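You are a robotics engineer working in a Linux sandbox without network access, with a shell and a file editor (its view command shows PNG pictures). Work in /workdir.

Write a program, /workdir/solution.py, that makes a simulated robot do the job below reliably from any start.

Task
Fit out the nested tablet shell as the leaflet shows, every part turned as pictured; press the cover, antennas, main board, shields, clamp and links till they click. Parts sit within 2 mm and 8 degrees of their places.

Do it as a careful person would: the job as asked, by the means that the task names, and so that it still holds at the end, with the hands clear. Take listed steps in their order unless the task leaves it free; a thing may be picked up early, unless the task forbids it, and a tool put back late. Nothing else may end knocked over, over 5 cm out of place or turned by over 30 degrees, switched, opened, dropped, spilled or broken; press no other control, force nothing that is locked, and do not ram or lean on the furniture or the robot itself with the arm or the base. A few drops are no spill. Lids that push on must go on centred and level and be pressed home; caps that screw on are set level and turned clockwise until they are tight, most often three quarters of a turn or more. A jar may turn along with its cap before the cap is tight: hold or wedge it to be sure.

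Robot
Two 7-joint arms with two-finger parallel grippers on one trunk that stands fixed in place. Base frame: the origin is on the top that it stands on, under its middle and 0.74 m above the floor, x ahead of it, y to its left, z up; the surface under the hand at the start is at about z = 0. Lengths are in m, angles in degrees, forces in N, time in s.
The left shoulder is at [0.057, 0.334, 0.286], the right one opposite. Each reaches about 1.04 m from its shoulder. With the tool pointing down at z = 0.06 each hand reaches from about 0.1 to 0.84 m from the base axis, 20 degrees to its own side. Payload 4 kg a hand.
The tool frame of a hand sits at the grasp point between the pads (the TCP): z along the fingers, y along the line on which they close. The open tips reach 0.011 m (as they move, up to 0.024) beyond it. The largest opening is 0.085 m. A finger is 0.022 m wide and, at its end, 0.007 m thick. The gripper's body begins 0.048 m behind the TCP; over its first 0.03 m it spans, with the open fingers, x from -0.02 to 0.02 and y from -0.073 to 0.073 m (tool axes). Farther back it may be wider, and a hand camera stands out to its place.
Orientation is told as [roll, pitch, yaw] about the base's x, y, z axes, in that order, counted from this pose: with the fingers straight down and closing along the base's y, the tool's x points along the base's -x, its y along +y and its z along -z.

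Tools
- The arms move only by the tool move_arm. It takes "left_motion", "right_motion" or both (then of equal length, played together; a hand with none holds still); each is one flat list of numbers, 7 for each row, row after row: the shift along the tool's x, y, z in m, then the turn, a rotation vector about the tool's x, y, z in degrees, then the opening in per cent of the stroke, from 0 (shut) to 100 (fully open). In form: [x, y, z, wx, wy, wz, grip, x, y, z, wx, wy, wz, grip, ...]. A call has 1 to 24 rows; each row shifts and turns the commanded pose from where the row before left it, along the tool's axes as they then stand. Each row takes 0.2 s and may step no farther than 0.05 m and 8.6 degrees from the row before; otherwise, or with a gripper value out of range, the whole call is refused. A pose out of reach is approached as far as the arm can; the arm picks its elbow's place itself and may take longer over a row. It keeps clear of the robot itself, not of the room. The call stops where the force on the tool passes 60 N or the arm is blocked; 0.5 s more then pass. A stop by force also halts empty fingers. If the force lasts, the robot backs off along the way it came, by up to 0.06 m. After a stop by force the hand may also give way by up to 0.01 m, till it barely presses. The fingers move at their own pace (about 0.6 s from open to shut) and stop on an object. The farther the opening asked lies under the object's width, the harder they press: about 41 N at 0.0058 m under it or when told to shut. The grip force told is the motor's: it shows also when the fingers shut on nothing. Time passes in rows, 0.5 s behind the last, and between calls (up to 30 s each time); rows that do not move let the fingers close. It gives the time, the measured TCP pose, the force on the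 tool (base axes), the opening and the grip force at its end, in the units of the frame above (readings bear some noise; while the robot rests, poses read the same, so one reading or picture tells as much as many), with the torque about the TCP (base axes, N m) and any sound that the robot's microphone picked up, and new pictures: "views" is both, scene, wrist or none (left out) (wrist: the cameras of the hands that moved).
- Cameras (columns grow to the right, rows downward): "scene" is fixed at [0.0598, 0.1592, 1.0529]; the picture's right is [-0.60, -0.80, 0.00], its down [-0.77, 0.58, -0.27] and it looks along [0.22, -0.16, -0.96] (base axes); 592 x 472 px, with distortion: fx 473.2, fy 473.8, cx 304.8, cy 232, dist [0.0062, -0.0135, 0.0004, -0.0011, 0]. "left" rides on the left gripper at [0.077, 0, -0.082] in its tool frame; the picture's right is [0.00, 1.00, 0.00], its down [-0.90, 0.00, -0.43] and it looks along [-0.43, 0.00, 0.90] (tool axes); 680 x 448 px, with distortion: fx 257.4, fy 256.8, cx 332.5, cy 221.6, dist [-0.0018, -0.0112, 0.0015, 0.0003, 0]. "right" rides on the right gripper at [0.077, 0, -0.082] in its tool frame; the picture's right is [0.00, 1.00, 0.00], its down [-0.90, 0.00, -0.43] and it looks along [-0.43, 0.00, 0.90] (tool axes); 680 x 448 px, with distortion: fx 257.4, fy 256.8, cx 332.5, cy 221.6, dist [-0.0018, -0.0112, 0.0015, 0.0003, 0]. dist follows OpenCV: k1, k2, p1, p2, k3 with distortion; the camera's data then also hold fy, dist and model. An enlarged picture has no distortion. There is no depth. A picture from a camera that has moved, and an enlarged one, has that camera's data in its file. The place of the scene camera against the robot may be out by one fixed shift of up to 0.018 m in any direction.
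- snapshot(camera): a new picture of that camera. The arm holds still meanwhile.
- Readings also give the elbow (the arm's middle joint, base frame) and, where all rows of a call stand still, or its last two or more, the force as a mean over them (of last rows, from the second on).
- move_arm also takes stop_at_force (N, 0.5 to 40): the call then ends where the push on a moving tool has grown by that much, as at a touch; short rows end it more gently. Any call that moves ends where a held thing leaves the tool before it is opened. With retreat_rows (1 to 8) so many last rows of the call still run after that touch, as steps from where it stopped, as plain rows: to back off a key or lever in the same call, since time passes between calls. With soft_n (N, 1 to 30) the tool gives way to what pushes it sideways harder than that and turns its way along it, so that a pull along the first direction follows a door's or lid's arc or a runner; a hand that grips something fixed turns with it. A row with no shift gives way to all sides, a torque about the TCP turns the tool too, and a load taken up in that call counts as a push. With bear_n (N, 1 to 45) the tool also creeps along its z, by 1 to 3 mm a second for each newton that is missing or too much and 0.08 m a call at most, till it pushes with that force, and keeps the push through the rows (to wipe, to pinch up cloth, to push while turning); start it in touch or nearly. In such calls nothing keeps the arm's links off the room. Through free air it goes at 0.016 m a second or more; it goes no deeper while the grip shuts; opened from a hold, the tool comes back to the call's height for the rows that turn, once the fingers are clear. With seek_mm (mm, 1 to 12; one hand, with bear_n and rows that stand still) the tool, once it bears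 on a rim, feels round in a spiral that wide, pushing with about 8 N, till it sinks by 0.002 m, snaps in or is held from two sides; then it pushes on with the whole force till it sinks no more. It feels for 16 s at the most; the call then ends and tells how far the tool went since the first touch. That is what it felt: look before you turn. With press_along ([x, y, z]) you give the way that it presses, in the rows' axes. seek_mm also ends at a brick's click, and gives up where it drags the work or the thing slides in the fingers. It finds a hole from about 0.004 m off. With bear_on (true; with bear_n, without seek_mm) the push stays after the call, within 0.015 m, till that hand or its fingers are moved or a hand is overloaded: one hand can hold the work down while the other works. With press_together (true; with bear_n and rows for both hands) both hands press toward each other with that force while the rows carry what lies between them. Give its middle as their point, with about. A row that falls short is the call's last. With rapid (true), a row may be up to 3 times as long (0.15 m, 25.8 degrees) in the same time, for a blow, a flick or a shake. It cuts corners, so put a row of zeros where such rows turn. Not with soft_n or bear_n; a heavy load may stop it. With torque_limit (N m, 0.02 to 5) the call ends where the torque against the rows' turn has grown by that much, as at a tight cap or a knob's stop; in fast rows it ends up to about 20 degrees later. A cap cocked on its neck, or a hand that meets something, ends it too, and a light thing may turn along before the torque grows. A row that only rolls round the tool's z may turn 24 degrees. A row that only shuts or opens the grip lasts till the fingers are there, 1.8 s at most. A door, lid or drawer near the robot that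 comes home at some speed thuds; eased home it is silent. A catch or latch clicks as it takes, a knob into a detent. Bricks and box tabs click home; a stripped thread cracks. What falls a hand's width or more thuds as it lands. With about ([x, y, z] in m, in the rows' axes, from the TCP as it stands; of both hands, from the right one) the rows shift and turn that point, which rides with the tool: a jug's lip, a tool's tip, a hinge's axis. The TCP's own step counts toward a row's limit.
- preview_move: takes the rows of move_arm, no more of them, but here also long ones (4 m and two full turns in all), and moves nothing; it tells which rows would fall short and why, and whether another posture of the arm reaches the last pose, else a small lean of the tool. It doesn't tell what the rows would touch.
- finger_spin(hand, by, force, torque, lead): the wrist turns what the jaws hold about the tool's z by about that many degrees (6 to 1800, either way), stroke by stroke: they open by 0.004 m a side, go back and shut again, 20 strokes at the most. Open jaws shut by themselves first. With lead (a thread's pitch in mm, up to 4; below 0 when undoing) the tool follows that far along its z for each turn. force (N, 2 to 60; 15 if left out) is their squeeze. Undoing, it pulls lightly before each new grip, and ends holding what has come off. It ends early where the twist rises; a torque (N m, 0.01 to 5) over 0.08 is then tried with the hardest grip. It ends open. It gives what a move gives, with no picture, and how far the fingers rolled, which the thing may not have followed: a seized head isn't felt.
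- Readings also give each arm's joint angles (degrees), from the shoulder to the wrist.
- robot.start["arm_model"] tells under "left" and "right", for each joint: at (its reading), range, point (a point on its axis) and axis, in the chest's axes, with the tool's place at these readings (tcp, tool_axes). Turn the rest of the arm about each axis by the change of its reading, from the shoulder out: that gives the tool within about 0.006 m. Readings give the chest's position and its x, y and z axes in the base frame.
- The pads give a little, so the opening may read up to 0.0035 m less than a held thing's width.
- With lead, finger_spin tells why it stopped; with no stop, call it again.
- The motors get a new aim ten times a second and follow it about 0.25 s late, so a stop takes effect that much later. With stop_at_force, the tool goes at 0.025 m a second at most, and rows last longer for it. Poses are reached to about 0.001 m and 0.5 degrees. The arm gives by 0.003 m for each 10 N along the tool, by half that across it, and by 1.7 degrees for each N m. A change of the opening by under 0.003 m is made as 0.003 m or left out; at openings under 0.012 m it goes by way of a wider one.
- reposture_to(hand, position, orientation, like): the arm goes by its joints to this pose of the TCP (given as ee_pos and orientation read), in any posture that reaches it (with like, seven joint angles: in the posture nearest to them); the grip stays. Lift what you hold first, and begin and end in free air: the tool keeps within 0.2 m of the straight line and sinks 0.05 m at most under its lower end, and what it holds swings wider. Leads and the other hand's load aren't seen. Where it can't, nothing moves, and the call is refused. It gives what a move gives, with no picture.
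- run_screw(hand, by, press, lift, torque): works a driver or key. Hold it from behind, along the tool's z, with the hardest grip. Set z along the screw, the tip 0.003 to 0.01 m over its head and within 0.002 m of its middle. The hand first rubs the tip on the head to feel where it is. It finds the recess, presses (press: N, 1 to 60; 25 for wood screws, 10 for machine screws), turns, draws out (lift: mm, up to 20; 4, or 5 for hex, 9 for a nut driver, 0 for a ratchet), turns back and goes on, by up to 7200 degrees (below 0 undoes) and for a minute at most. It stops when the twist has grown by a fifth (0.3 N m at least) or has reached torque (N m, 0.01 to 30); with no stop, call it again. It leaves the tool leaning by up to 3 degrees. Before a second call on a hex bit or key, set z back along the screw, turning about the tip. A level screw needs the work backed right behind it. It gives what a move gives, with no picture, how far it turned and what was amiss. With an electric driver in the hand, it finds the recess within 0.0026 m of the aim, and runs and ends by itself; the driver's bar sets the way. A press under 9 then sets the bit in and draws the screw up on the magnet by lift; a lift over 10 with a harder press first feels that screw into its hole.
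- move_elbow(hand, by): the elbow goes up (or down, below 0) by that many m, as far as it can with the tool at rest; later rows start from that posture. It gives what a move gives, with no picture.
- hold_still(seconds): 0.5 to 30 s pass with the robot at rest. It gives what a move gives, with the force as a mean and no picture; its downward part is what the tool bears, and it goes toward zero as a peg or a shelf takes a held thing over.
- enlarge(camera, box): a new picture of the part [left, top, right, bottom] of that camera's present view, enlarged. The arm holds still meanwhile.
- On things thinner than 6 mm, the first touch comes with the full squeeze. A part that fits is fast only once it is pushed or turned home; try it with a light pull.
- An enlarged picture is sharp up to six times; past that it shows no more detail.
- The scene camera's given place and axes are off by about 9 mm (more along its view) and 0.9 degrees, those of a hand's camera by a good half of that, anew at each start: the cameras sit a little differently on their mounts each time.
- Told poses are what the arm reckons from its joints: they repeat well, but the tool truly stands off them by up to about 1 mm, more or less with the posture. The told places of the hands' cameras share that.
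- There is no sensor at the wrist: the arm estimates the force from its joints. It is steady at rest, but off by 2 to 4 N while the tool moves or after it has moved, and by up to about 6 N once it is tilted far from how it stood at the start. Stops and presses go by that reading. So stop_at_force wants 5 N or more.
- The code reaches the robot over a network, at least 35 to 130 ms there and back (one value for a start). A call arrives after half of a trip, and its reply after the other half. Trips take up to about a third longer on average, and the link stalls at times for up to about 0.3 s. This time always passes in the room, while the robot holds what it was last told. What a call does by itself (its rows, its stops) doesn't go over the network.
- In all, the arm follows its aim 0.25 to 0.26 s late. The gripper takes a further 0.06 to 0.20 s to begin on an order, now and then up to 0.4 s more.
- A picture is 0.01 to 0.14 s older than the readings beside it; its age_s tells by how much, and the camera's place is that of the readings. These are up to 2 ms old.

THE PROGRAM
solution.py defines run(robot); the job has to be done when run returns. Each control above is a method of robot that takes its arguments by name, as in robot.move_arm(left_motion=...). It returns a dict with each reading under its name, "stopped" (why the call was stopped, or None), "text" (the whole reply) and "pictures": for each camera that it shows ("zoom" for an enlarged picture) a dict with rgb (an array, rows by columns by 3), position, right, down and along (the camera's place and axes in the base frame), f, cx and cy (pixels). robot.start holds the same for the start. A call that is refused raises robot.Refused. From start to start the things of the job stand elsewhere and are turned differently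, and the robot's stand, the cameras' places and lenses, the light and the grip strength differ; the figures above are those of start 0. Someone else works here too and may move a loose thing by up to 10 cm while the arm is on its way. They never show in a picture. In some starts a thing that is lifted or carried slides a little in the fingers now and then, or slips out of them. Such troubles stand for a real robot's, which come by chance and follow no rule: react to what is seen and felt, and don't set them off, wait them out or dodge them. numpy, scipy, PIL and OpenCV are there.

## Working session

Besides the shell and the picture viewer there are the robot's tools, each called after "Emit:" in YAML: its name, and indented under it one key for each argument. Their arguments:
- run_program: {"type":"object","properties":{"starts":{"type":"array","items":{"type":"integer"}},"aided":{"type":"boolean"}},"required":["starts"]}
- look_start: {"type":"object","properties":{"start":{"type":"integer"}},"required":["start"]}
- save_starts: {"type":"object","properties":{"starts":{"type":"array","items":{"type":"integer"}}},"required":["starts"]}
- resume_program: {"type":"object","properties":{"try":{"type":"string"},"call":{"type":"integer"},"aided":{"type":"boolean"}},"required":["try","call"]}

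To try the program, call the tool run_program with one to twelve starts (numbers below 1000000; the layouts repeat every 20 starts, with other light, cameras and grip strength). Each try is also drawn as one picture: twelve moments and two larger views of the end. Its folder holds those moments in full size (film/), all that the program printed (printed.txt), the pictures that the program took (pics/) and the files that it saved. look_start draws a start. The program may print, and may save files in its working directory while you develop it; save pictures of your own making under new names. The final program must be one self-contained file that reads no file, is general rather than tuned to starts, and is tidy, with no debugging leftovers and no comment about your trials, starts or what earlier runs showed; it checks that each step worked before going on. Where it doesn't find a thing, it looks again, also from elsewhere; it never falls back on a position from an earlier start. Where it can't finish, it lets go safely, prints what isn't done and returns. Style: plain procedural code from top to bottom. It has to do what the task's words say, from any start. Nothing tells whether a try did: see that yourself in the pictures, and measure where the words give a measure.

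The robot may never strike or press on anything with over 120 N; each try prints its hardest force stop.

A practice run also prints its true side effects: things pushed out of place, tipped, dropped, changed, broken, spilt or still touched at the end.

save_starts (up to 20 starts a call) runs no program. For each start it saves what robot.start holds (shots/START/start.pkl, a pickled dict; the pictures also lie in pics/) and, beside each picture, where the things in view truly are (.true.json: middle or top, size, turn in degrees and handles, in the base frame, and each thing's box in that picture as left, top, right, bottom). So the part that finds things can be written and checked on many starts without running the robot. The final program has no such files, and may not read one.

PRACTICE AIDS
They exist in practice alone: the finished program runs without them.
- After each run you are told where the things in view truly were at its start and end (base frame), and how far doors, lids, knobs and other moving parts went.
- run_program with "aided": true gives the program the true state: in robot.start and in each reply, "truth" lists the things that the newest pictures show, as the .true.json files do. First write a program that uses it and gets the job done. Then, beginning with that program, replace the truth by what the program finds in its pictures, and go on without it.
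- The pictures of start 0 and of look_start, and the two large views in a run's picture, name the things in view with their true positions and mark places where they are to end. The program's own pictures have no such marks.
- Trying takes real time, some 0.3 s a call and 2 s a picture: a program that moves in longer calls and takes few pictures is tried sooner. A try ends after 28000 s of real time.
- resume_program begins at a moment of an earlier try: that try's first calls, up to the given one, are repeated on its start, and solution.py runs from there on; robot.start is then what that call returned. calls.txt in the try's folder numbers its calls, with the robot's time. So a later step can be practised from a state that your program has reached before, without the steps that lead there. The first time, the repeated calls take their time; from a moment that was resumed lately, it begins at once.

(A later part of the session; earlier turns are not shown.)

View /workdir/v/a.jpg

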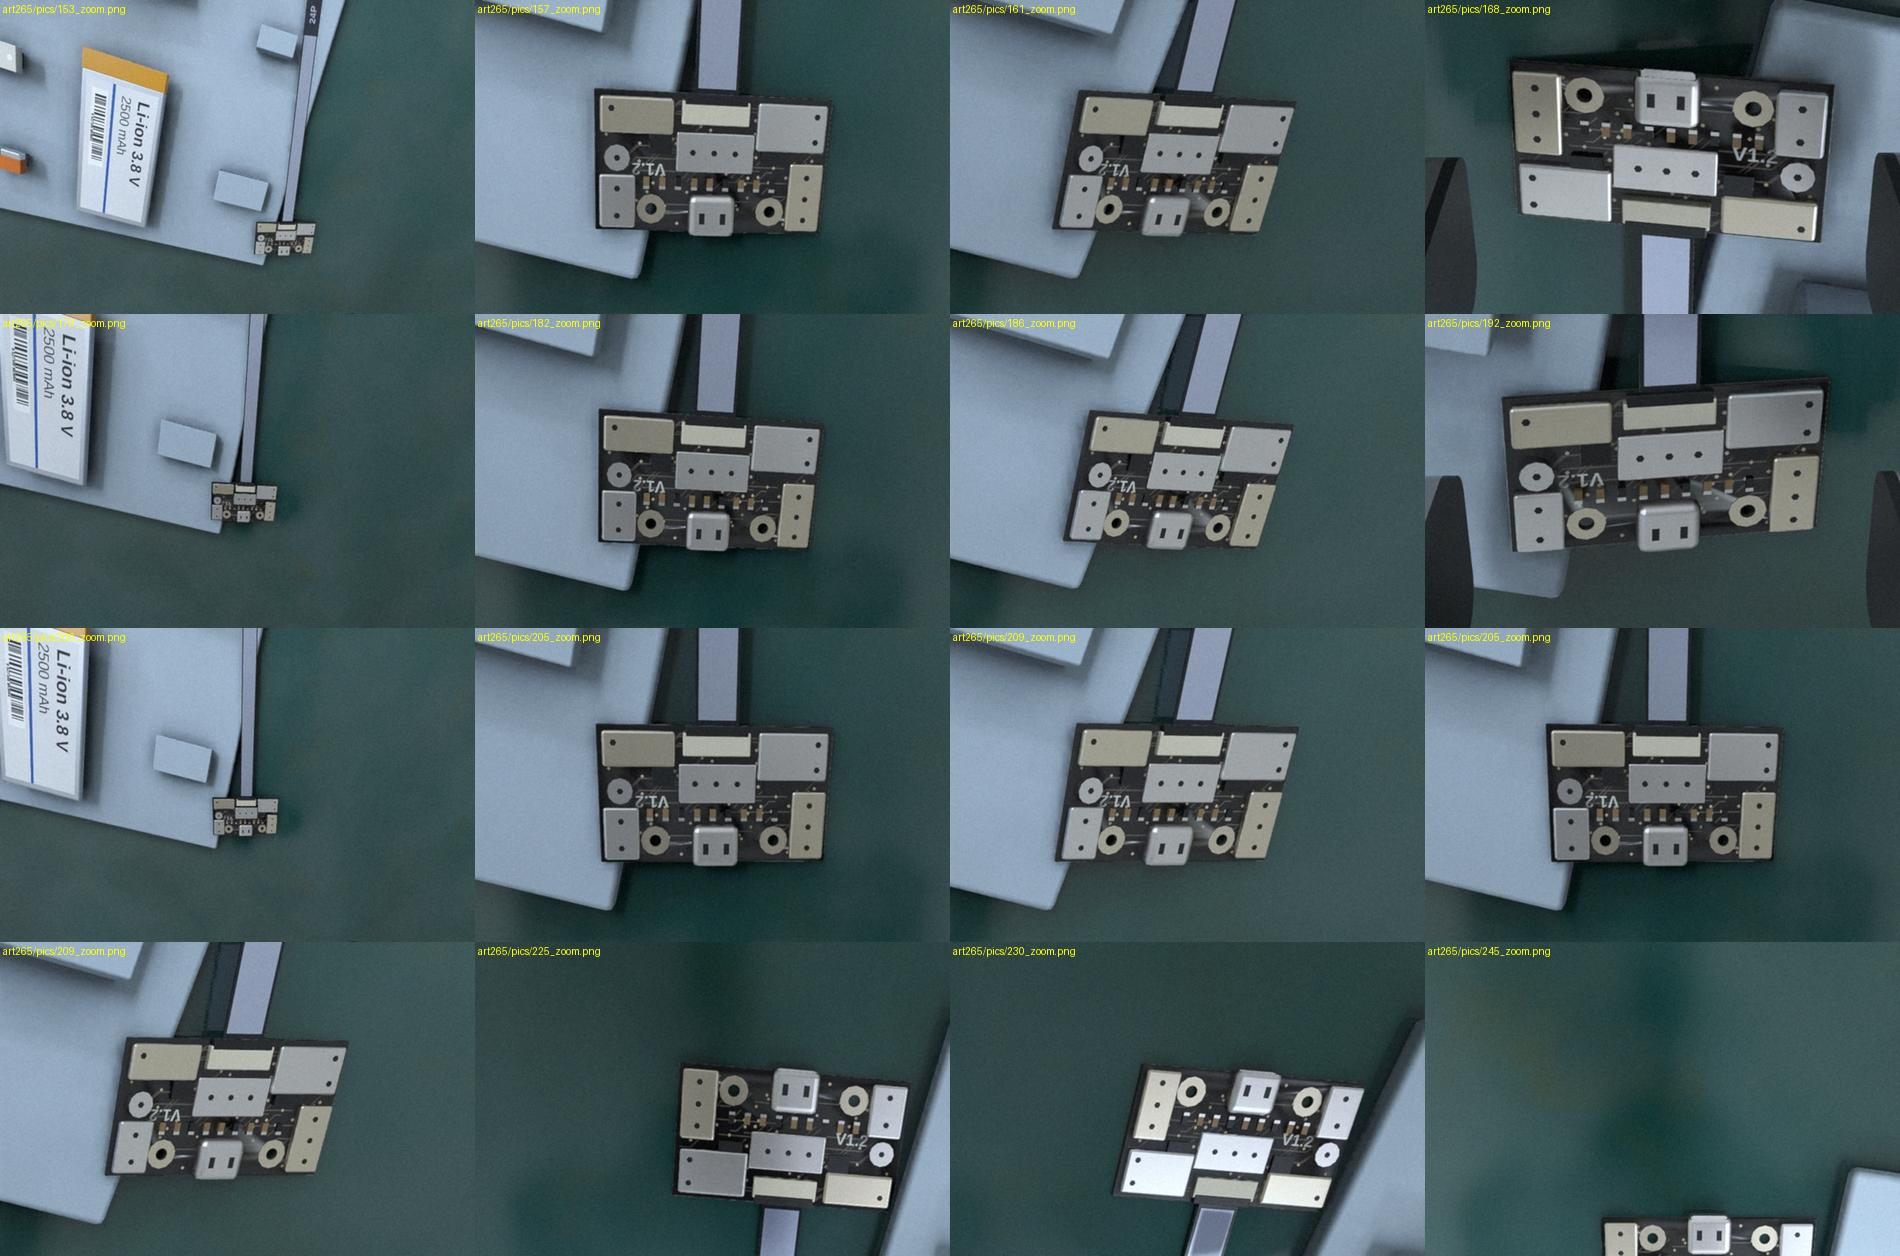

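```bash
cd /workdir && cat devlib.py
```

```text
import pickle,time,os,traceback,builtins
cv2.setNumThreads(1)
LOG=open('log.txt','w',buffering=1); JL=open('joints.txt','w',buffering=1)
def print(*a): builtins.print(*a,file=LOG)
np.set_printoptions(precision=2,suppress=True,linewidth=200)
KN={'kitted charging board':CHARGING_BOARD,'vibration motor':MOTOR,'headphone jack':JACK,'volume key block':KEYS,'rear camera':REAR_CAMERA,'front camera':FRONT_CAMERA,'battery cell':CELL,'speaker box':SPEAKER,'port cover':COVER,'ribbon clamp':CLAMP,'main board':MAIN_BOARD,'large shield':LARGE_SHIELD,'small shield':SMALL_SHIELD,'antenna':ANTENNA,'battery link':LINK}
def plain(o):
    if isinstance(o,Frame): return ('#F',tuple(o))
    if isinstance(o,Pose): return ('#P',tuple(o))
    if isinstance(o,SimpleNamespace): return ('#N',{k:plain(v) for k,v in vars(o).items() if k!='robot'})
    return o
def unplain(o):
    if isinstance(o,tuple) and len(o)==2 and isinstance(o[0],str) and o[0][0]=='#':
        return Frame(*o[1]) if o[0]=='#F' else Pose(*o[1]) if o[0]=='#P' else SimpleNamespace(**{k:unplain(v) for k,v in o[1].items()})
    return o
CALLS=[0]; ROBOT=[None]; T0=time.time()
def save_job(job,name):
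    pickle.dump(dict(calls=CALLS[0],hands=[plain(h) for h in job.hands],fitted=[SEATS.index(s) for s in job.fitted],
        mats=[tuple(m) for m in job.mats],stands={SEATS.index(s):tuple(f) for s,f in job.stands.items()}),open(name,'wb')); print('STATE',name,'after call',CALLS[0],'real %.0fs cpu %.0fs'%(time.time()-T0,time.process_time()))
def load_job(robot,name):
    d=pickle.load(open(name,'rb')); hands=[unplain(h) for h in d['hands']]; CALLS[0]=d['calls']
    for h in hands: h.robot=robot
    return SimpleNamespace(hands=hands,fitted=[SEATS[n] for n in d['fitted']],failed=[],mats=[Frame(*m) for m in d.get('mats',[])],stands={SEATS[n]:Frame(*f) for n,f in d.get('stands',{}).items()})
class Spy:
    def __init__(s,robot): s.r=robot; s.start=robot.start; s.Refused=robot.Refused; s.last=None; s.truth=None; ROBOT[0]=s; s.joints={}
    def __getattr__(s,n):
        f=getattr(s.r,n)
        def g(**k):
            CALLS[0]+=1
            try: r=f(**k)
            except s.Refused as e: print('   ## REFUSED',CALLS[0],n,e); raise
            if n in('reposture_to','move_elbow'): print('   elbow',n,k['hand'],s.joints.get(k['hand']),'->',r[k['hand']+'_joint angles'],'t=%.0f'%r['time'],r['stopped'] or '')
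            s.last=r
            s.joints.update({h:r[h+'_joint angles'] for h in ('left','right') if h+'_joint angles' in r})
            for h in ('left','right'):
                if n=='move_arm' and h+'_motion' in k: builtins.print(CALLS[0],h,*r[h+'_ee_pos'],*r[h+'_orientation'],*r[h+'_joint angles'],*r[h+'_elbow'],file=JL)
            if r.get('truth'): s.truth=r['truth']
            extra=[l for l in r['text'].split('\n') if ('out of reach' in l or not l.startswith(('left','right','time','chest','stops so far'))) and l.strip()] if n in('move_arm','hold_still') else []
            if n=='preview_move' and 'fall short' in r['text']: extra=[r['text'][r['text'].find('(row'):][:70]]
            if extra or r.get('stopped'): print('   ##',CALLS[0],n,'t=%.0f'%r.get('time',0),extra)
            return r
        return g
def overlay(v,kind,F,col=(255,0,255)):
    im=v.image.copy()
    p,n,d=edges_of(kind); eye=inward(F,v.camera.origin)
    p=p-np.outer(d*(np.sum((eye-p)*n,-1)>0),UP)
    for q in project(v,outward(F,p)): cv2.circle(im,(int(round(q[0]*8)),int(round(q[1]*8))),8,col,-1,cv2.LINE_AA,3)
    return im
NF=[0]; KEEP=[]
def record(tag,kind,views,F,**more):
    n=NF[0]; NF[0]+=1
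    truth=[t for t in ROBOT[0].truth or [] if t['name'] in KN and KN[t['name']].name==kind.name]
    pickle.dump(dict(tag=tag,kind=kind.name,views=[plain(v) for v in views],F=tuple(F),truth=truth,**more),open('rec%03d.pkl'%n,'wb'))
    ims=[overlay(v,kind,F) for v in views]; ims=[cv2.resize(i,(i.shape[1]*400//i.shape[0],400)) for i in ims]
    cv2.imwrite('rec%03d.jpg'%n,np.hstack(ims)[...,::-1])
    return n,truth
_cv=close_view
def close_view(hand,points):
    KEEP.append(_cv(hand,points)); del KEEP[:-2]; return KEEP[-1]
_fib=fit_in_both; TRIED=[]
def fit_in_both(*a,**k):
    r=_fib(*a,**k)
    if not k: TRIED.append(r)
    return r
_rg=recognise
def recognise(views,kind,guess,shell,relief):
    del TRIED[:]; r=None
    try: r=_rg(views,kind,guess,shell,relief); return r
    finally:
        shape,F=r or (kind,max(TRIED,key=lambda t:t[0])[1]); s=max(TRIED,key=lambda t:t[0]-0.2*np.linalg.norm(t[1].origin-F.origin))[0]
        n,truth=record('exam',shape,views,F,guess=tuple(guess),shell=tuple(shell)); P=relative(shell,F)
        mid=outward(F,UP*shape.size[2]/2); t=min(truth,key=lambda t:np.linalg.norm(np.array(t['centre'])*1000-mid),default=None)
        print('   exam#%d %s sup %.2f/%d'%(n,min(JOB[0].hands,key=lambda h:h.parked).name[0],s,len(TRIED)),'NONE' if not r else '' if shape is kind else 'DOWN' if shape.size[0]>shape.size[2] else 'SIDE',P.origin[:2].round(1),'z %.1f yaw %.0f tilt %.1f'%(F.origin[2],yaw_of(P),tilt_of(F)),'moved %.1f'%np.linalg.norm((F.origin-guess.origin)[:2]),
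              *(['| true',(np.array(t['centre'])*1000-mid).round(1),'tilt',t['tilt'],'yaw',t['yaw']] if t else []))
_to=turn_over
def turn_over(hands,shape,place):
    print('  TURN'); r=_to(hands,shape,place); return r
_su=stand_up
def stand_up(hands,shape,place):
    r=_su(hands,shape,place); h=min(hands,key=lambda h:h.parked); v=view_of(h,shape,compose(h.shell,r),14)
    n,truth=record('stood',shape,[v],compose(h.shell,r)); print('   stood#%d'%n,[(inward(compose(h.shell,r),np.array(t['centre'])*1000).round(1),t['tilt']) for t in truth]); return r
_co=confirm
def confirm(hand,kind,frame):
    try: r=_co(hand,kind,frame); return r
    finally:
        F,s=fit_part(KEEP[-1],kind,frame,2.5,2.0); n,_=record('conf',kind,KEEP[-1:],F); print('   conf#%d sup %.2f'%(n,s),relative(frame,F).origin[:2])
_go=go
def go(hand,goal,step=35.0,**k):
    c=CALLS[0]; _go(hand,goal,step,**k)
    if k: print('   nudged %d'%(CALLS[0]-c),hand.tool.origin-goal.position,'F',hand.force)
_mv=move
def move(hand,goal,step=35.0,**o):
    r=_mv(hand,goal,step,**o)
    if step<=2: print('   push',hand.tool.origin-goal.position,'F',hand.force)
    return r
_so=set_opening
def set_opening(hand,o):
    _so(hand,o); print('   open %.1f gap %.1f sq %.1f'%(o,hand.gap,hand.squeeze),'F',hand.force,'t=%.1f'%ROBOT[0].last['time'])
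_fb=find_bosses
def find_bosses(view,shell,search):
    r=_fb(view,shell,search)
    if search<10: BOS[:]=list(r[0])
    return r
BOS=[]
_ss=sight_shell
def sight_shell(hand):
    S=_ss(hand); here=inward(hand.shell,hand.tool.origin)*[1,1,0]
    print('   shell',len(BOS),inward(hand.shell,outward(S,here))-here,'%.2f'%yaw_of(relative(hand.shell,S))); LASTSHELL[:]=[S]; return S
LASTSHELL=[]
_take=take
def take(hand,kind,frame,g):
    print('  carry',hand.name,'grip',g.yaw,g.lean,g.tips,'drop %.1f'%g.drop,*(['SLANT %.0f'%np.linalg.norm(kind.slant[3:])] if any(kind.slant) else []),'d %.0f'%np.linalg.norm(wrist_from_shoulder(hand,gripping(hand,frame,g))))
    return _take(hand,kind,frame,g)
DROPS={}; STEP=[0]
_sd=set_down
def set_down(hand,kind,goal,grip):
    if not any(np.allclose(goal.origin,frame_of(s).origin) and s.kind.name==kind.name for s in SEATS): print('  REST',goal.origin,'%.0f'%yaw_of(goal))
    if DROPS.get(STEP[0]):
        yaw0=hand.pose.yaw; share=DROPS[STEP[0]].pop(0); end=unwound(hand,carrying(hand,kind,compose(hand.shell,goal),grip))
        frames=path(hand,hand.pose,end,18,7.5); k=int(share*len(frames)); tail=frames[max(k-8,0):k+3]
        if k>8: send(hand,frames[:k-8])
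        rows=rows_along(hand.aim,tail,hand.opening); hand.opening=grip.width+3
        for n in range(min(k,8),len(tail)): rows[7*n+6]=100*hand.opening/STROKE
        take_reading(hand,hand.robot.move_arm(**{hand.name+'_motion':rows},views='none'))
        hand.aim,hand.pose=hand.tool,unwound(hand,pose_of(hand.tool)); hand.squeeze=0
        print('   turned by %.0f'%(hand.pose.yaw-yaw0)); raise Trouble('DEV DROP at %.2f'%share)
    return _sd(hand,kind,goal,grip)
_ch=check_hold
def check_hold(hand,kind,grip):
    F=held_frame(hand,grip)
    try: r=_ch(hand,kind,grip)
    finally: n,_=record('hold',kind,KEEP[-1:],held_frame(hand,grip),grip=tuple(grip))
    v=KEEP[-1]; al=turn('z',grip.yaw)[:,0]; s,d=max((edge_support(v,kind,held_frame(hand,grip._replace(tips=grip.tips+al*x))),x) for x in np.arange(-5,5.1,0.25))
    print('  SLID' if abs(d)>1.3 or s<0.45 else '   hold',n,d,'sup0 %.2f sup %.2f'%(edge_support(v,kind,held_frame(hand,grip)),s),'gap %.1f'%hand.gap); return r
_is=in_seat
def in_seat(hand,seat,place):
    del LASTSHELL[:]; r=_is(hand,seat,place); frame=compose(hand.shell,place)
    if LASTSHELL: e=relative(frame_of(seat),relative(LASTSHELL[0],frame)); print('  INSEAT' if r else '  OFFSEAT',e.origin,'%.1f'%yaw_of(e),'tilt %.1f'%tilt_of(e))
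    return r
_pr=press
def press(hands,seat):
    r=_pr(hands,seat); print('  HOME' if r else '  NOT HOME'); return r
def show_truth(robot,kind,shell):
    for t in robot.truth or []:
        if KN.get(t['name']) is kind: print('   TRUTH',t['name'],inward(shell,np.array(t['centre'])*1000)[:2],t['yaw'],'tilt',t['tilt'],t['foot_top_z'])
_fo=fit_one; UPTO=[19]
ONLY=set(); FLIP=set(); RE=[False]; NORE=[False]
def fit_one(job,seat,place):
    n=SEATS.index(seat); JOB[:]=[job]
    if RE[0]: print('  RECHECK',n)
    else:
        save_job(job,'j%02d.pkl'%n); STEP[0]=n
        if n>=UPTO[0]: raise Trouble('dev stop')
        if ONLY and n not in ONLY: return True
        print('=====',n,seat.kind.name)
    try:
        if n in FLIP and not RE[0]:
            job.relief,job.failed,job.slides,job.attempts,job.heading=bench_relief(job,seat),[],[],Counter(),None
            hand,_,place=look_at(job,seat,place); shape=postures(seat.kind)[1]; ts=turning_seat(job,shape)
            held=DROPS.pop(n,None); shape=shape._replace(period=min(shape.period,180))
            if seat.kind.size[0]!=shape.size[0]: place=nudged(place,[0,0,0,0,0,90])
            carry=choose_carry(job,ts,place); carry=carry._replace(start=carry.start)
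            start=compose(carry.hand.shell,carry.start); set_down(carry.hand,shape,carry.goal,take(carry.hand,shape,start,carry.grip))
            place=turn_over(job.hands,shape,carry.goal); print('  PREFLIPPED')
        return _fo(job,seat,place) or NORE[0]
    except Trouble as e:
        if not GO_ON: raise
        print('  GAVE UP',e); job.fitted.append(seat); return True
    finally: show_truth(ROBOT[0],seat.kind,job.hands[0].shell)
_re=recheck
def recheck(job):
    RE[0]=True
    try: _re(job)
    finally: RE[0]=False
_dr=drag
def drag(hands,kind,frame,goal,relief):
    print('  DRAG',(goal.origin-frame.origin)[:2].round(0),'%.0f'%wrap(yaw_of(goal)-yaw_of(frame),kind.period or 1)); _dr(hands,kind,frame,goal,relief)
_ho=hover
def hover(hands,point,yaw):
    h,t=_ho(hands,point,yaw); print('   hover',h.name,'lean',t.lean); return h,t
_sup=side_up
def side_up(job,shape,place):
    h=job.heading; r=_sup(job,shape,place)
    if h is not None and (shape is not KEYS or abs(wrap(yaw_of(place)-h))>10): print('  KEYS expect %.0f see %.0f'%(wrap(h),yaw_of(place)),'FLIPPED' if r[0] is not shape else '')
    return r
JOB=[]; GO_ON=False
_run=run
def dev_run(robot,state=None,upto=19,drop=0.0,tries=8,go_on=False,skip=(),norecheck=False,flip=(),lost=None,often=(),only=(),twice=()):
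    global TRIES,GO_ON
    robot=Spy(robot); UPTO[0]=upto; TRIES=tries; GO_ON=go_on; NORE[0]=norecheck; FLIP.update(flip); ONLY.update(only)
    rng=np.random.default_rng(int(abs(sum(robot.start['left_ee_pos']))*1e4)+upto)
    for n in range(19):
        if rng.random()<(0.9 if n in often else drop) and n not in skip: DROPS[n]=list(rng.uniform(0.05,0.98,1+twice.count(n))**1.3)
    try:
        if state:
            job=load_job(robot,'/workdir/runs/'+state)
            if not job.stands: find_stands(job)
            if lost:
                for h in job.hands:
                    take_reading(h,robot.start); h.aim=h.tool; h.pose=unwound(h,pose_of(h.tool)); h.parked=h.tool.origin[2]>440
                let_go(min(job.hands,key=lambda h:h.parked)); fit_one(job,SEATS[len(job.fitted)],level_frame(*lost))
            for seat in SEATS[len(job.fitted):]:
                try:
                    if not fit_one(job,seat,job.stands.get(seat)) or seat is SEATS[-1]: recheck(job)
                except Trouble as e: print('Stopped',e); break
        else: _run(robot)
        if JOB and len(JOB[0].fitted)==19:
            for h,v,_,_ in overlook(JOB[0].hands,0,0,125,0)[:1]: cv2.imwrite('end.jpg',close_view(h,outward(h.shell,corners(125,80))).image[...,::-1])
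        print('END real %.0fs'%(time.time()-T0))
    except Exception: print('CRASH',traceback.format_exc())
_ov=overlook; NO=[0]
def overlook(hands,x,y,half,yaw):
    r=_ov(hands,x,y,half,yaw)
    if r:
        pickle.dump(dict(pics=[(plain(h),plain(v),m,hf) for h,v,m,hf in r],truth=ROBOT[0].truth,step=STEP[0]),open('over%02d.pkl'%NO[0],'wb'))
        print('   over#%d'%NO[0],r[0][0].name,'at %.0f %.0f'%(x,y),'z %.0f'%r[0][0].pose.position[2]); NO[0]+=1
    return r
_ac=adjust_camera
def adjust_camera(hand,sightings):
    m=_ac(hand,sightings); print('   calib',hand.name,len(sightings),len(sightings[-1][1]),'yaw %.0f z %.0f miss %.3f'%(hand.pose.yaw,hand.pose.position[2],m),hand.shell.origin[:2],'%.2f'%yaw_of(hand.shell)); return m
_cf=can_follow
def can_follow(hand,poses):
    r=_cf(hand,poses)
    if not r and all(within_reach(hand,p) for p in poses):
        f=lambda p:'(%s yaw %.0f lean %.0f d %.0f az %.0f)'%(p.position.round(),unwound(hand,p).yaw,p.lean,np.linalg.norm(wrist_from_shoulder(hand,p)),bearing(hand,p))
        print('   CANNOT',hand.name,'J',ROBOT[0].joints.get(hand.name),'->',f(poses[0]),'..',f(poses[-1]))
    return r
```

```bash
cd /workdir; ls runs | grep "^027\|^026\|^028"; ls exp; cat runs/027*/log.txt | head -70 | cut -c1-160
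```

```text
026_start15
027_start15
028_start15
bite.py
close.py
dragtab.py
flat.py
flips.py
port.py
short.py
turnreach.py
   fit#0 sup 1.00 col 0.10 d [0.21 0.33] 1.0 z 13.0
  carry 3.4 right [409.59  78.26  -0.5 ] -11 -> [102.5   0.    0. ] 0 grip 0 0 [ 0.  0. -1.] drop 3.8
   fit#1 sup 0.84 col 0.11 d [-0.27  0.45] -0.1 z 13.0
   nudged 2 [-0.21 -0.19 -0.21] F [ 0.3  0.2 -0.6]
   open 39.0 gap 44.0 sq 19.6 F [ 0.8  1.  -0.5]
   open 50.0 gap 50.0 sq 0.0 F [ 0.6 -0.1 -0.1]
   fit#2 sup 0.98 col 0.09 d [0.01 0.62] 0.8 z -0.0
B 1.0 contact z -0.81 F 1.3 | gap-w -3.5 sq 1.5 dF 6.1 dz 2.80
   fit#3 sup 0.98 col 0.09 d [-0.16 -0.29] 0.3 z -0.0
A 1.0 contact z 2.69 F 7.3 | gap-w -4.8 sq 1.1 dF 0.5 dz -0.40
   fit#4 sup 0.98 col 0.09 d [0.13 0.3 ] -0.1 z -0.0
C 1.0 contact z -0.91 F 2.9 | gap-w -0.7 sq 0.4 dF 1.7 dz 1.60
   fit#5 sup 0.94 col 0.09 d [ 0.11 -0.01] 0.1 z -0.0
B 3.0 contact z -1.01 F 5.0 | gap-w -4.4 sq 2.9 dF 5.4 dz 3.40
   fit#6 sup 0.98 col 0.09 d [-0.44  0.45] 0.9 z -0.0
A 3.0 contact z -1.01 F 3.1 | gap-w -8.4 sq 3.5 dF 8.7 dz 3.80
   ## 154 move_arm ['stopped in row 2 (right hand): the held thing left the tool; the commanded pose is now the measured one']
   fit#7 sup 0.97 col 0.09 d [-0.02  0.6 ] 0.1 z -0.0
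C 3.0 contact z -1.11 F 5.5 | gap-w -3.3 sq 2.3 dF 5.9 dz 3.10
   ## 169 move_arm ['stopped in row 2 (right hand): the held thing left the tool; the commanded pose is now the measured one']
   fit#8 sup 0.98 col 0.09 d [-0.29  1.18] 0.5 z -0.0
B 0.3 contact z -0.41 F 1.0 | gap-w -2.8 sq 3.0 dF 7.1 dz 2.60
   fit#9 sup 0.98 col 0.09 d [-0.11 -0.75] 0.4 z -0.0
C 0.3 contact z -0.11 F 0.2 | gap-w -0.7 sq 0.7 dF 1.9 dz 0.60
```

```bash
cd /workdir && cat exp/flat.py exp/port.py; cat runs/028*/log.txt | cut -c1-160 | head -40; cat exp/dragtab.py; ls runs/056_start241/*.pkl | head -30
```

```text
def run(robot):
    robot=Spy(robot)
    job=load_job(robot,'/workdir/runs/020_start15/j00.pkl')
    seat=SEATS[0]; kind=seat.kind
    place=next(search(job,kind))
    hand,above,frame=look_at(job,seat,place)
    carry=choose_carry(job,[hand],seat,relative(hand.shell,frame))
    grip=carry.grip
    held=take(hand,kind,compose(hand.shell,carry.start),grip,above)
    goal=compose(hand.shell,level_frame(90,125,-FLOOR+1.5,0))
    go(hand,carrying(hand,kind,goal,grip),step=18)
    go(hand,gripping(hand,goal,grip),step=6)
    set_opening(hand,50); go(hand,raised(hand.pose,60))
    frame=at_level(goal,0)
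    for method,press_ in (('B',1.0),('A',1.0),('C',1.0),('B',3.0),('A',3.0),('C',3.0),('B',0.3),('C',0.3)):
        hand.opening=50
        above,frame=examine(hand,kind,frame,yaw_of(frame))
        g=grip._replace(tips=np.zeros(3))
        pose=gripping(hand,frame,g)
        travel(hand,raised(pose,10),60.)
        _go(hand,raised(pose,2.5),step=3,across=0.5,upward=0.5); f0=hand.force[2]
        _mv(hand,raised(pose,-press_-0.6),step=1.2)
        z0=hand.tool.origin[2]; f1=hand.force[2]
        if method=='A': _so(hand,g.width-5)
        elif method=='B': _so(hand,g.width+1.2); _so(hand,g.width-2)
        else: _so(hand,g.width+2.2); _so(hand,g.width-1)
        print(method,press_,'contact z %.2f F %.1f | gap-w %.1f sq %.1f dF %.1f dz %.2f'%(z0-pose.position[2],f1-f0,hand.gap-g.width,hand.squeeze,hand.force[2]-f1,hand.tool.origin[2]-z0))
        if holds(hand,g):
            r=_mv(hand,raised(pose,70),step=6); print('   lifted',r['stopped'],hand.gap,hand.squeeze)
            _mv(hand,raised(pose,0.5),step=6)
        else: _mv(hand,raised(pose,5),step=6)
        _so(hand,50); _go(hand,raised(pose,50))
def run(robot):
    robot=Spy(robot)
    job=load_job(robot,'/workdir/runs/020_start15/j00.pkl')
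    seat=SEATS[0]; kind=seat.kind
    place=next(search(job,kind))
    hand,above,frame=look_at(job,seat,place)
    carry=choose_carry(job,[hand],seat,relative(hand.shell,frame))
    grip=carry.grip
    held=take(hand,kind,compose(hand.shell,carry.start),grip,above)
    goal=compose(hand.shell,level_frame(90,125,-FLOOR+1.5,0))
    go(hand,carrying(hand,kind,goal,grip),step=18)
    go(hand,gripping(hand,goal,grip),step=6)
    set_opening(hand,50); go(hand,raised(hand.pose,60))
    frame=at_level(goal,0)
    for method,press_ in (('A',0.5),('A',1.5),('A',0.0),('A',-0.5),('A',1.0)):
        hand.opening=13.4
        above,frame=examine(hand,kind,frame,yaw_of(frame))
        g=grip._replace(tips=np.array([14.5,0,1.0]),width=8.6)
        pose=gripping(hand,frame,g)
        travel(hand,raised(pose,10),60.)
        _go(hand,raised(pose,2.5),step=3,across=0.5,upward=0.5); f0=hand.force[2]
        _mv(hand,raised(pose,-press_-0.6),step=1.2)
        z0=hand.tool.origin[2]; f1=hand.force[2]; print('gap',hand.gap)
        if method=='A': _so(hand,g.width-5)
        elif method=='B': _so(hand,g.width+1.2); _so(hand,g.width-2)
        else: _so(hand,g.width+2.2); _so(hand,g.width-1)
        print(method,press_,'contact z %.2f F %.1f | gap-w %.1f sq %.1f dF %.1f dz %.2f'%(z0-pose.position[2],f1-f0,hand.gap-g.width,hand.squeeze,hand.force[2]-f1,hand.tool.origin[2]-z0))
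        if holds(hand,g):
            r=_mv(hand,raised(pose,70),step=6); print('   lifted',r['stopped'],hand.gap,hand.squeeze)
            v=view_of(hand,kind,at_level(frame,70),12); cv2.imwrite('lift%.1f.jpg'%press_,overlay(v,kind,at_level(frame,70))[...,::-1])
            _mv(hand,raised(pose,0.5),step=6)
        else: _mv(hand,raised(pose,5),step=6)
        _so(hand,13.4); _go(hand,raised(pose,50))
   fit#0 sup 1.00 col 0.09 d [0.04 0.34] 1.0 z 13.0
  carry 3.4 right [409.42  78.31  -0.5 ] -11 -> [102.5   0.    0. ] 0 grip 0 0 [ 0.  0. -1.] drop 3.8
   fit#1 sup 0.84 col 0.11 d [-0.23  0.26] -0.1 z 13.0
   nudged 1 [-0.15 -0.26 -0.01] F [-0.2 -0.1  0.2]
   open 39.0 gap 44.0 sq 19.6 F [-0.3 -0.1  0.3]
   open 50.0 gap 50.0 sq 0.2 F [ 2.9 -0.7  0.5]
   fit#2 sup 0.98 col 0.09 d [ 0.47 -0.16] 0.3 z -0.0
gap 13.2
A 0.5 contact z 1.23 F 5.0 | gap-w -7.1 sq 1.5 dF 0.7 dz 0.50
   fit#3 sup 0.99 col 0.09 d [0.27 0.32] 0.1 z -0.0
gap 13.6
A 1.5 contact z 1.03 F 6.9 | gap-w -8.6 sq 31.0 dF 1.6 dz 0.50
   ## 108 move_arm ['stopped in row 2 (right hand): the held thing left the tool; the commanded pose is now the measured one']
   fit#4 sup 0.98 col 0.09 d [-0.32  0.06] 0.1 z -0.0
gap 12.7
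A 0.0 contact z 1.03 F 1.3 | gap-w -7.8 sq 0.0 dF 0.1 dz 1.00
   fit#5 sup 0.98 col 0.09 d [0.19 0.08] 0.0 z -0.0
gap 13.6
A -0.5 contact z 1.13 F 3.1 | gap-w -7.1 sq 0.1 dF 4.3 dz 0.70
   fit#6 sup 0.96 col 0.09 d [-0.04  0.33] 0.1 z -0.0
gap 13.2
A 1.0 contact z 1.13 F 4.4 | gap-w -8.2 sq 3.7 dF 5.4 dz 0.80
def run(robot):
    global TRIES
    TRIES=10
    robot=Spy(robot); job=load_job(robot,'/workdir/runs/034_start119/j01.pkl'); JOB[:]=[job]
    for n,spots,nxt in ((11,[(-40,-128,90)],(-40,-114)),(15,[(40,-130,0)],(40,-111)),(4,[(60,-110,0)],(60,-95))):
      seat=SEATS[n]; kind=seat.kind; job.relief=bench_relief(job,seat); job.failed=[]
      place=job.stands[seat]
      def look():
        try: hand,_,p=look_at(job,seat,place); return hand,p
        except Missing:
            for g in search(job,seat,place.origin):
                try: hand,_,p=look_at(job,seat,g); return hand,p
                except Missing: pass
      try:
        hand,place=look()
        for ts in [Seat(kind,x,y,TABLE_LEVEL,0,cl,yaw=yaw) for x,y,yaw in spots for cl in (seat.closing,)]:
            if carry:=choose_carry(job,ts,place): break
        place=carry_on(job,ts,hand,carry)
        hand,place=look()
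        for k in range(3):
            goal=place._replace(origin=np.array([*nxt,TABLE_LEVEL]))
            if np.linalg.norm(goal.origin-place.origin)<5: break
            drag(job.hands,kind,place,goal,job.relief); place=goal; hand,place=look()
        print('=====',n,'now fit'); _fo(job,seat,place)
      except Exception: print(traceback.format_exc())
runs/056_start241/j00.pkl
runs/056_start241/j01.pkl
runs/056_start241/j02.pkl
runs/056_start241/j03.pkl
runs/056_start241/j04.pkl
runs/056_start241/j05.pkl
runs/056_start241/j06.pkl
runs/056_start241/j07.pkl
runs/056_start241/j08.pkl
runs/056_start241/j09.pkl
runs/056_start241/j10.pkl
runs/056_start241/j11.pkl
runs/056_start241/j12.pkl
runs/056_start241/j13.pkl
runs/056_start241/j14.pkl
runs/056_start241/j15.pkl
runs/056_start241/j16.pkl
runs/056_start241/j17.pkl
runs/056_start241/over00.pkl
runs/056_start241/over01.pkl
runs/056_start241/over02.pkl
runs/056_start241/over03.pkl
runs/056_start241/over04.pkl
runs/056_start241/over05.pkl
runs/056_start241/over06.pkl
runs/056_start241/over07.pkl
runs/056_start241/over08.pkl
runs/056_start241/over09.pkl
runs/056_start241/over10.pkl
runs/056_start241/over11.pkl
```

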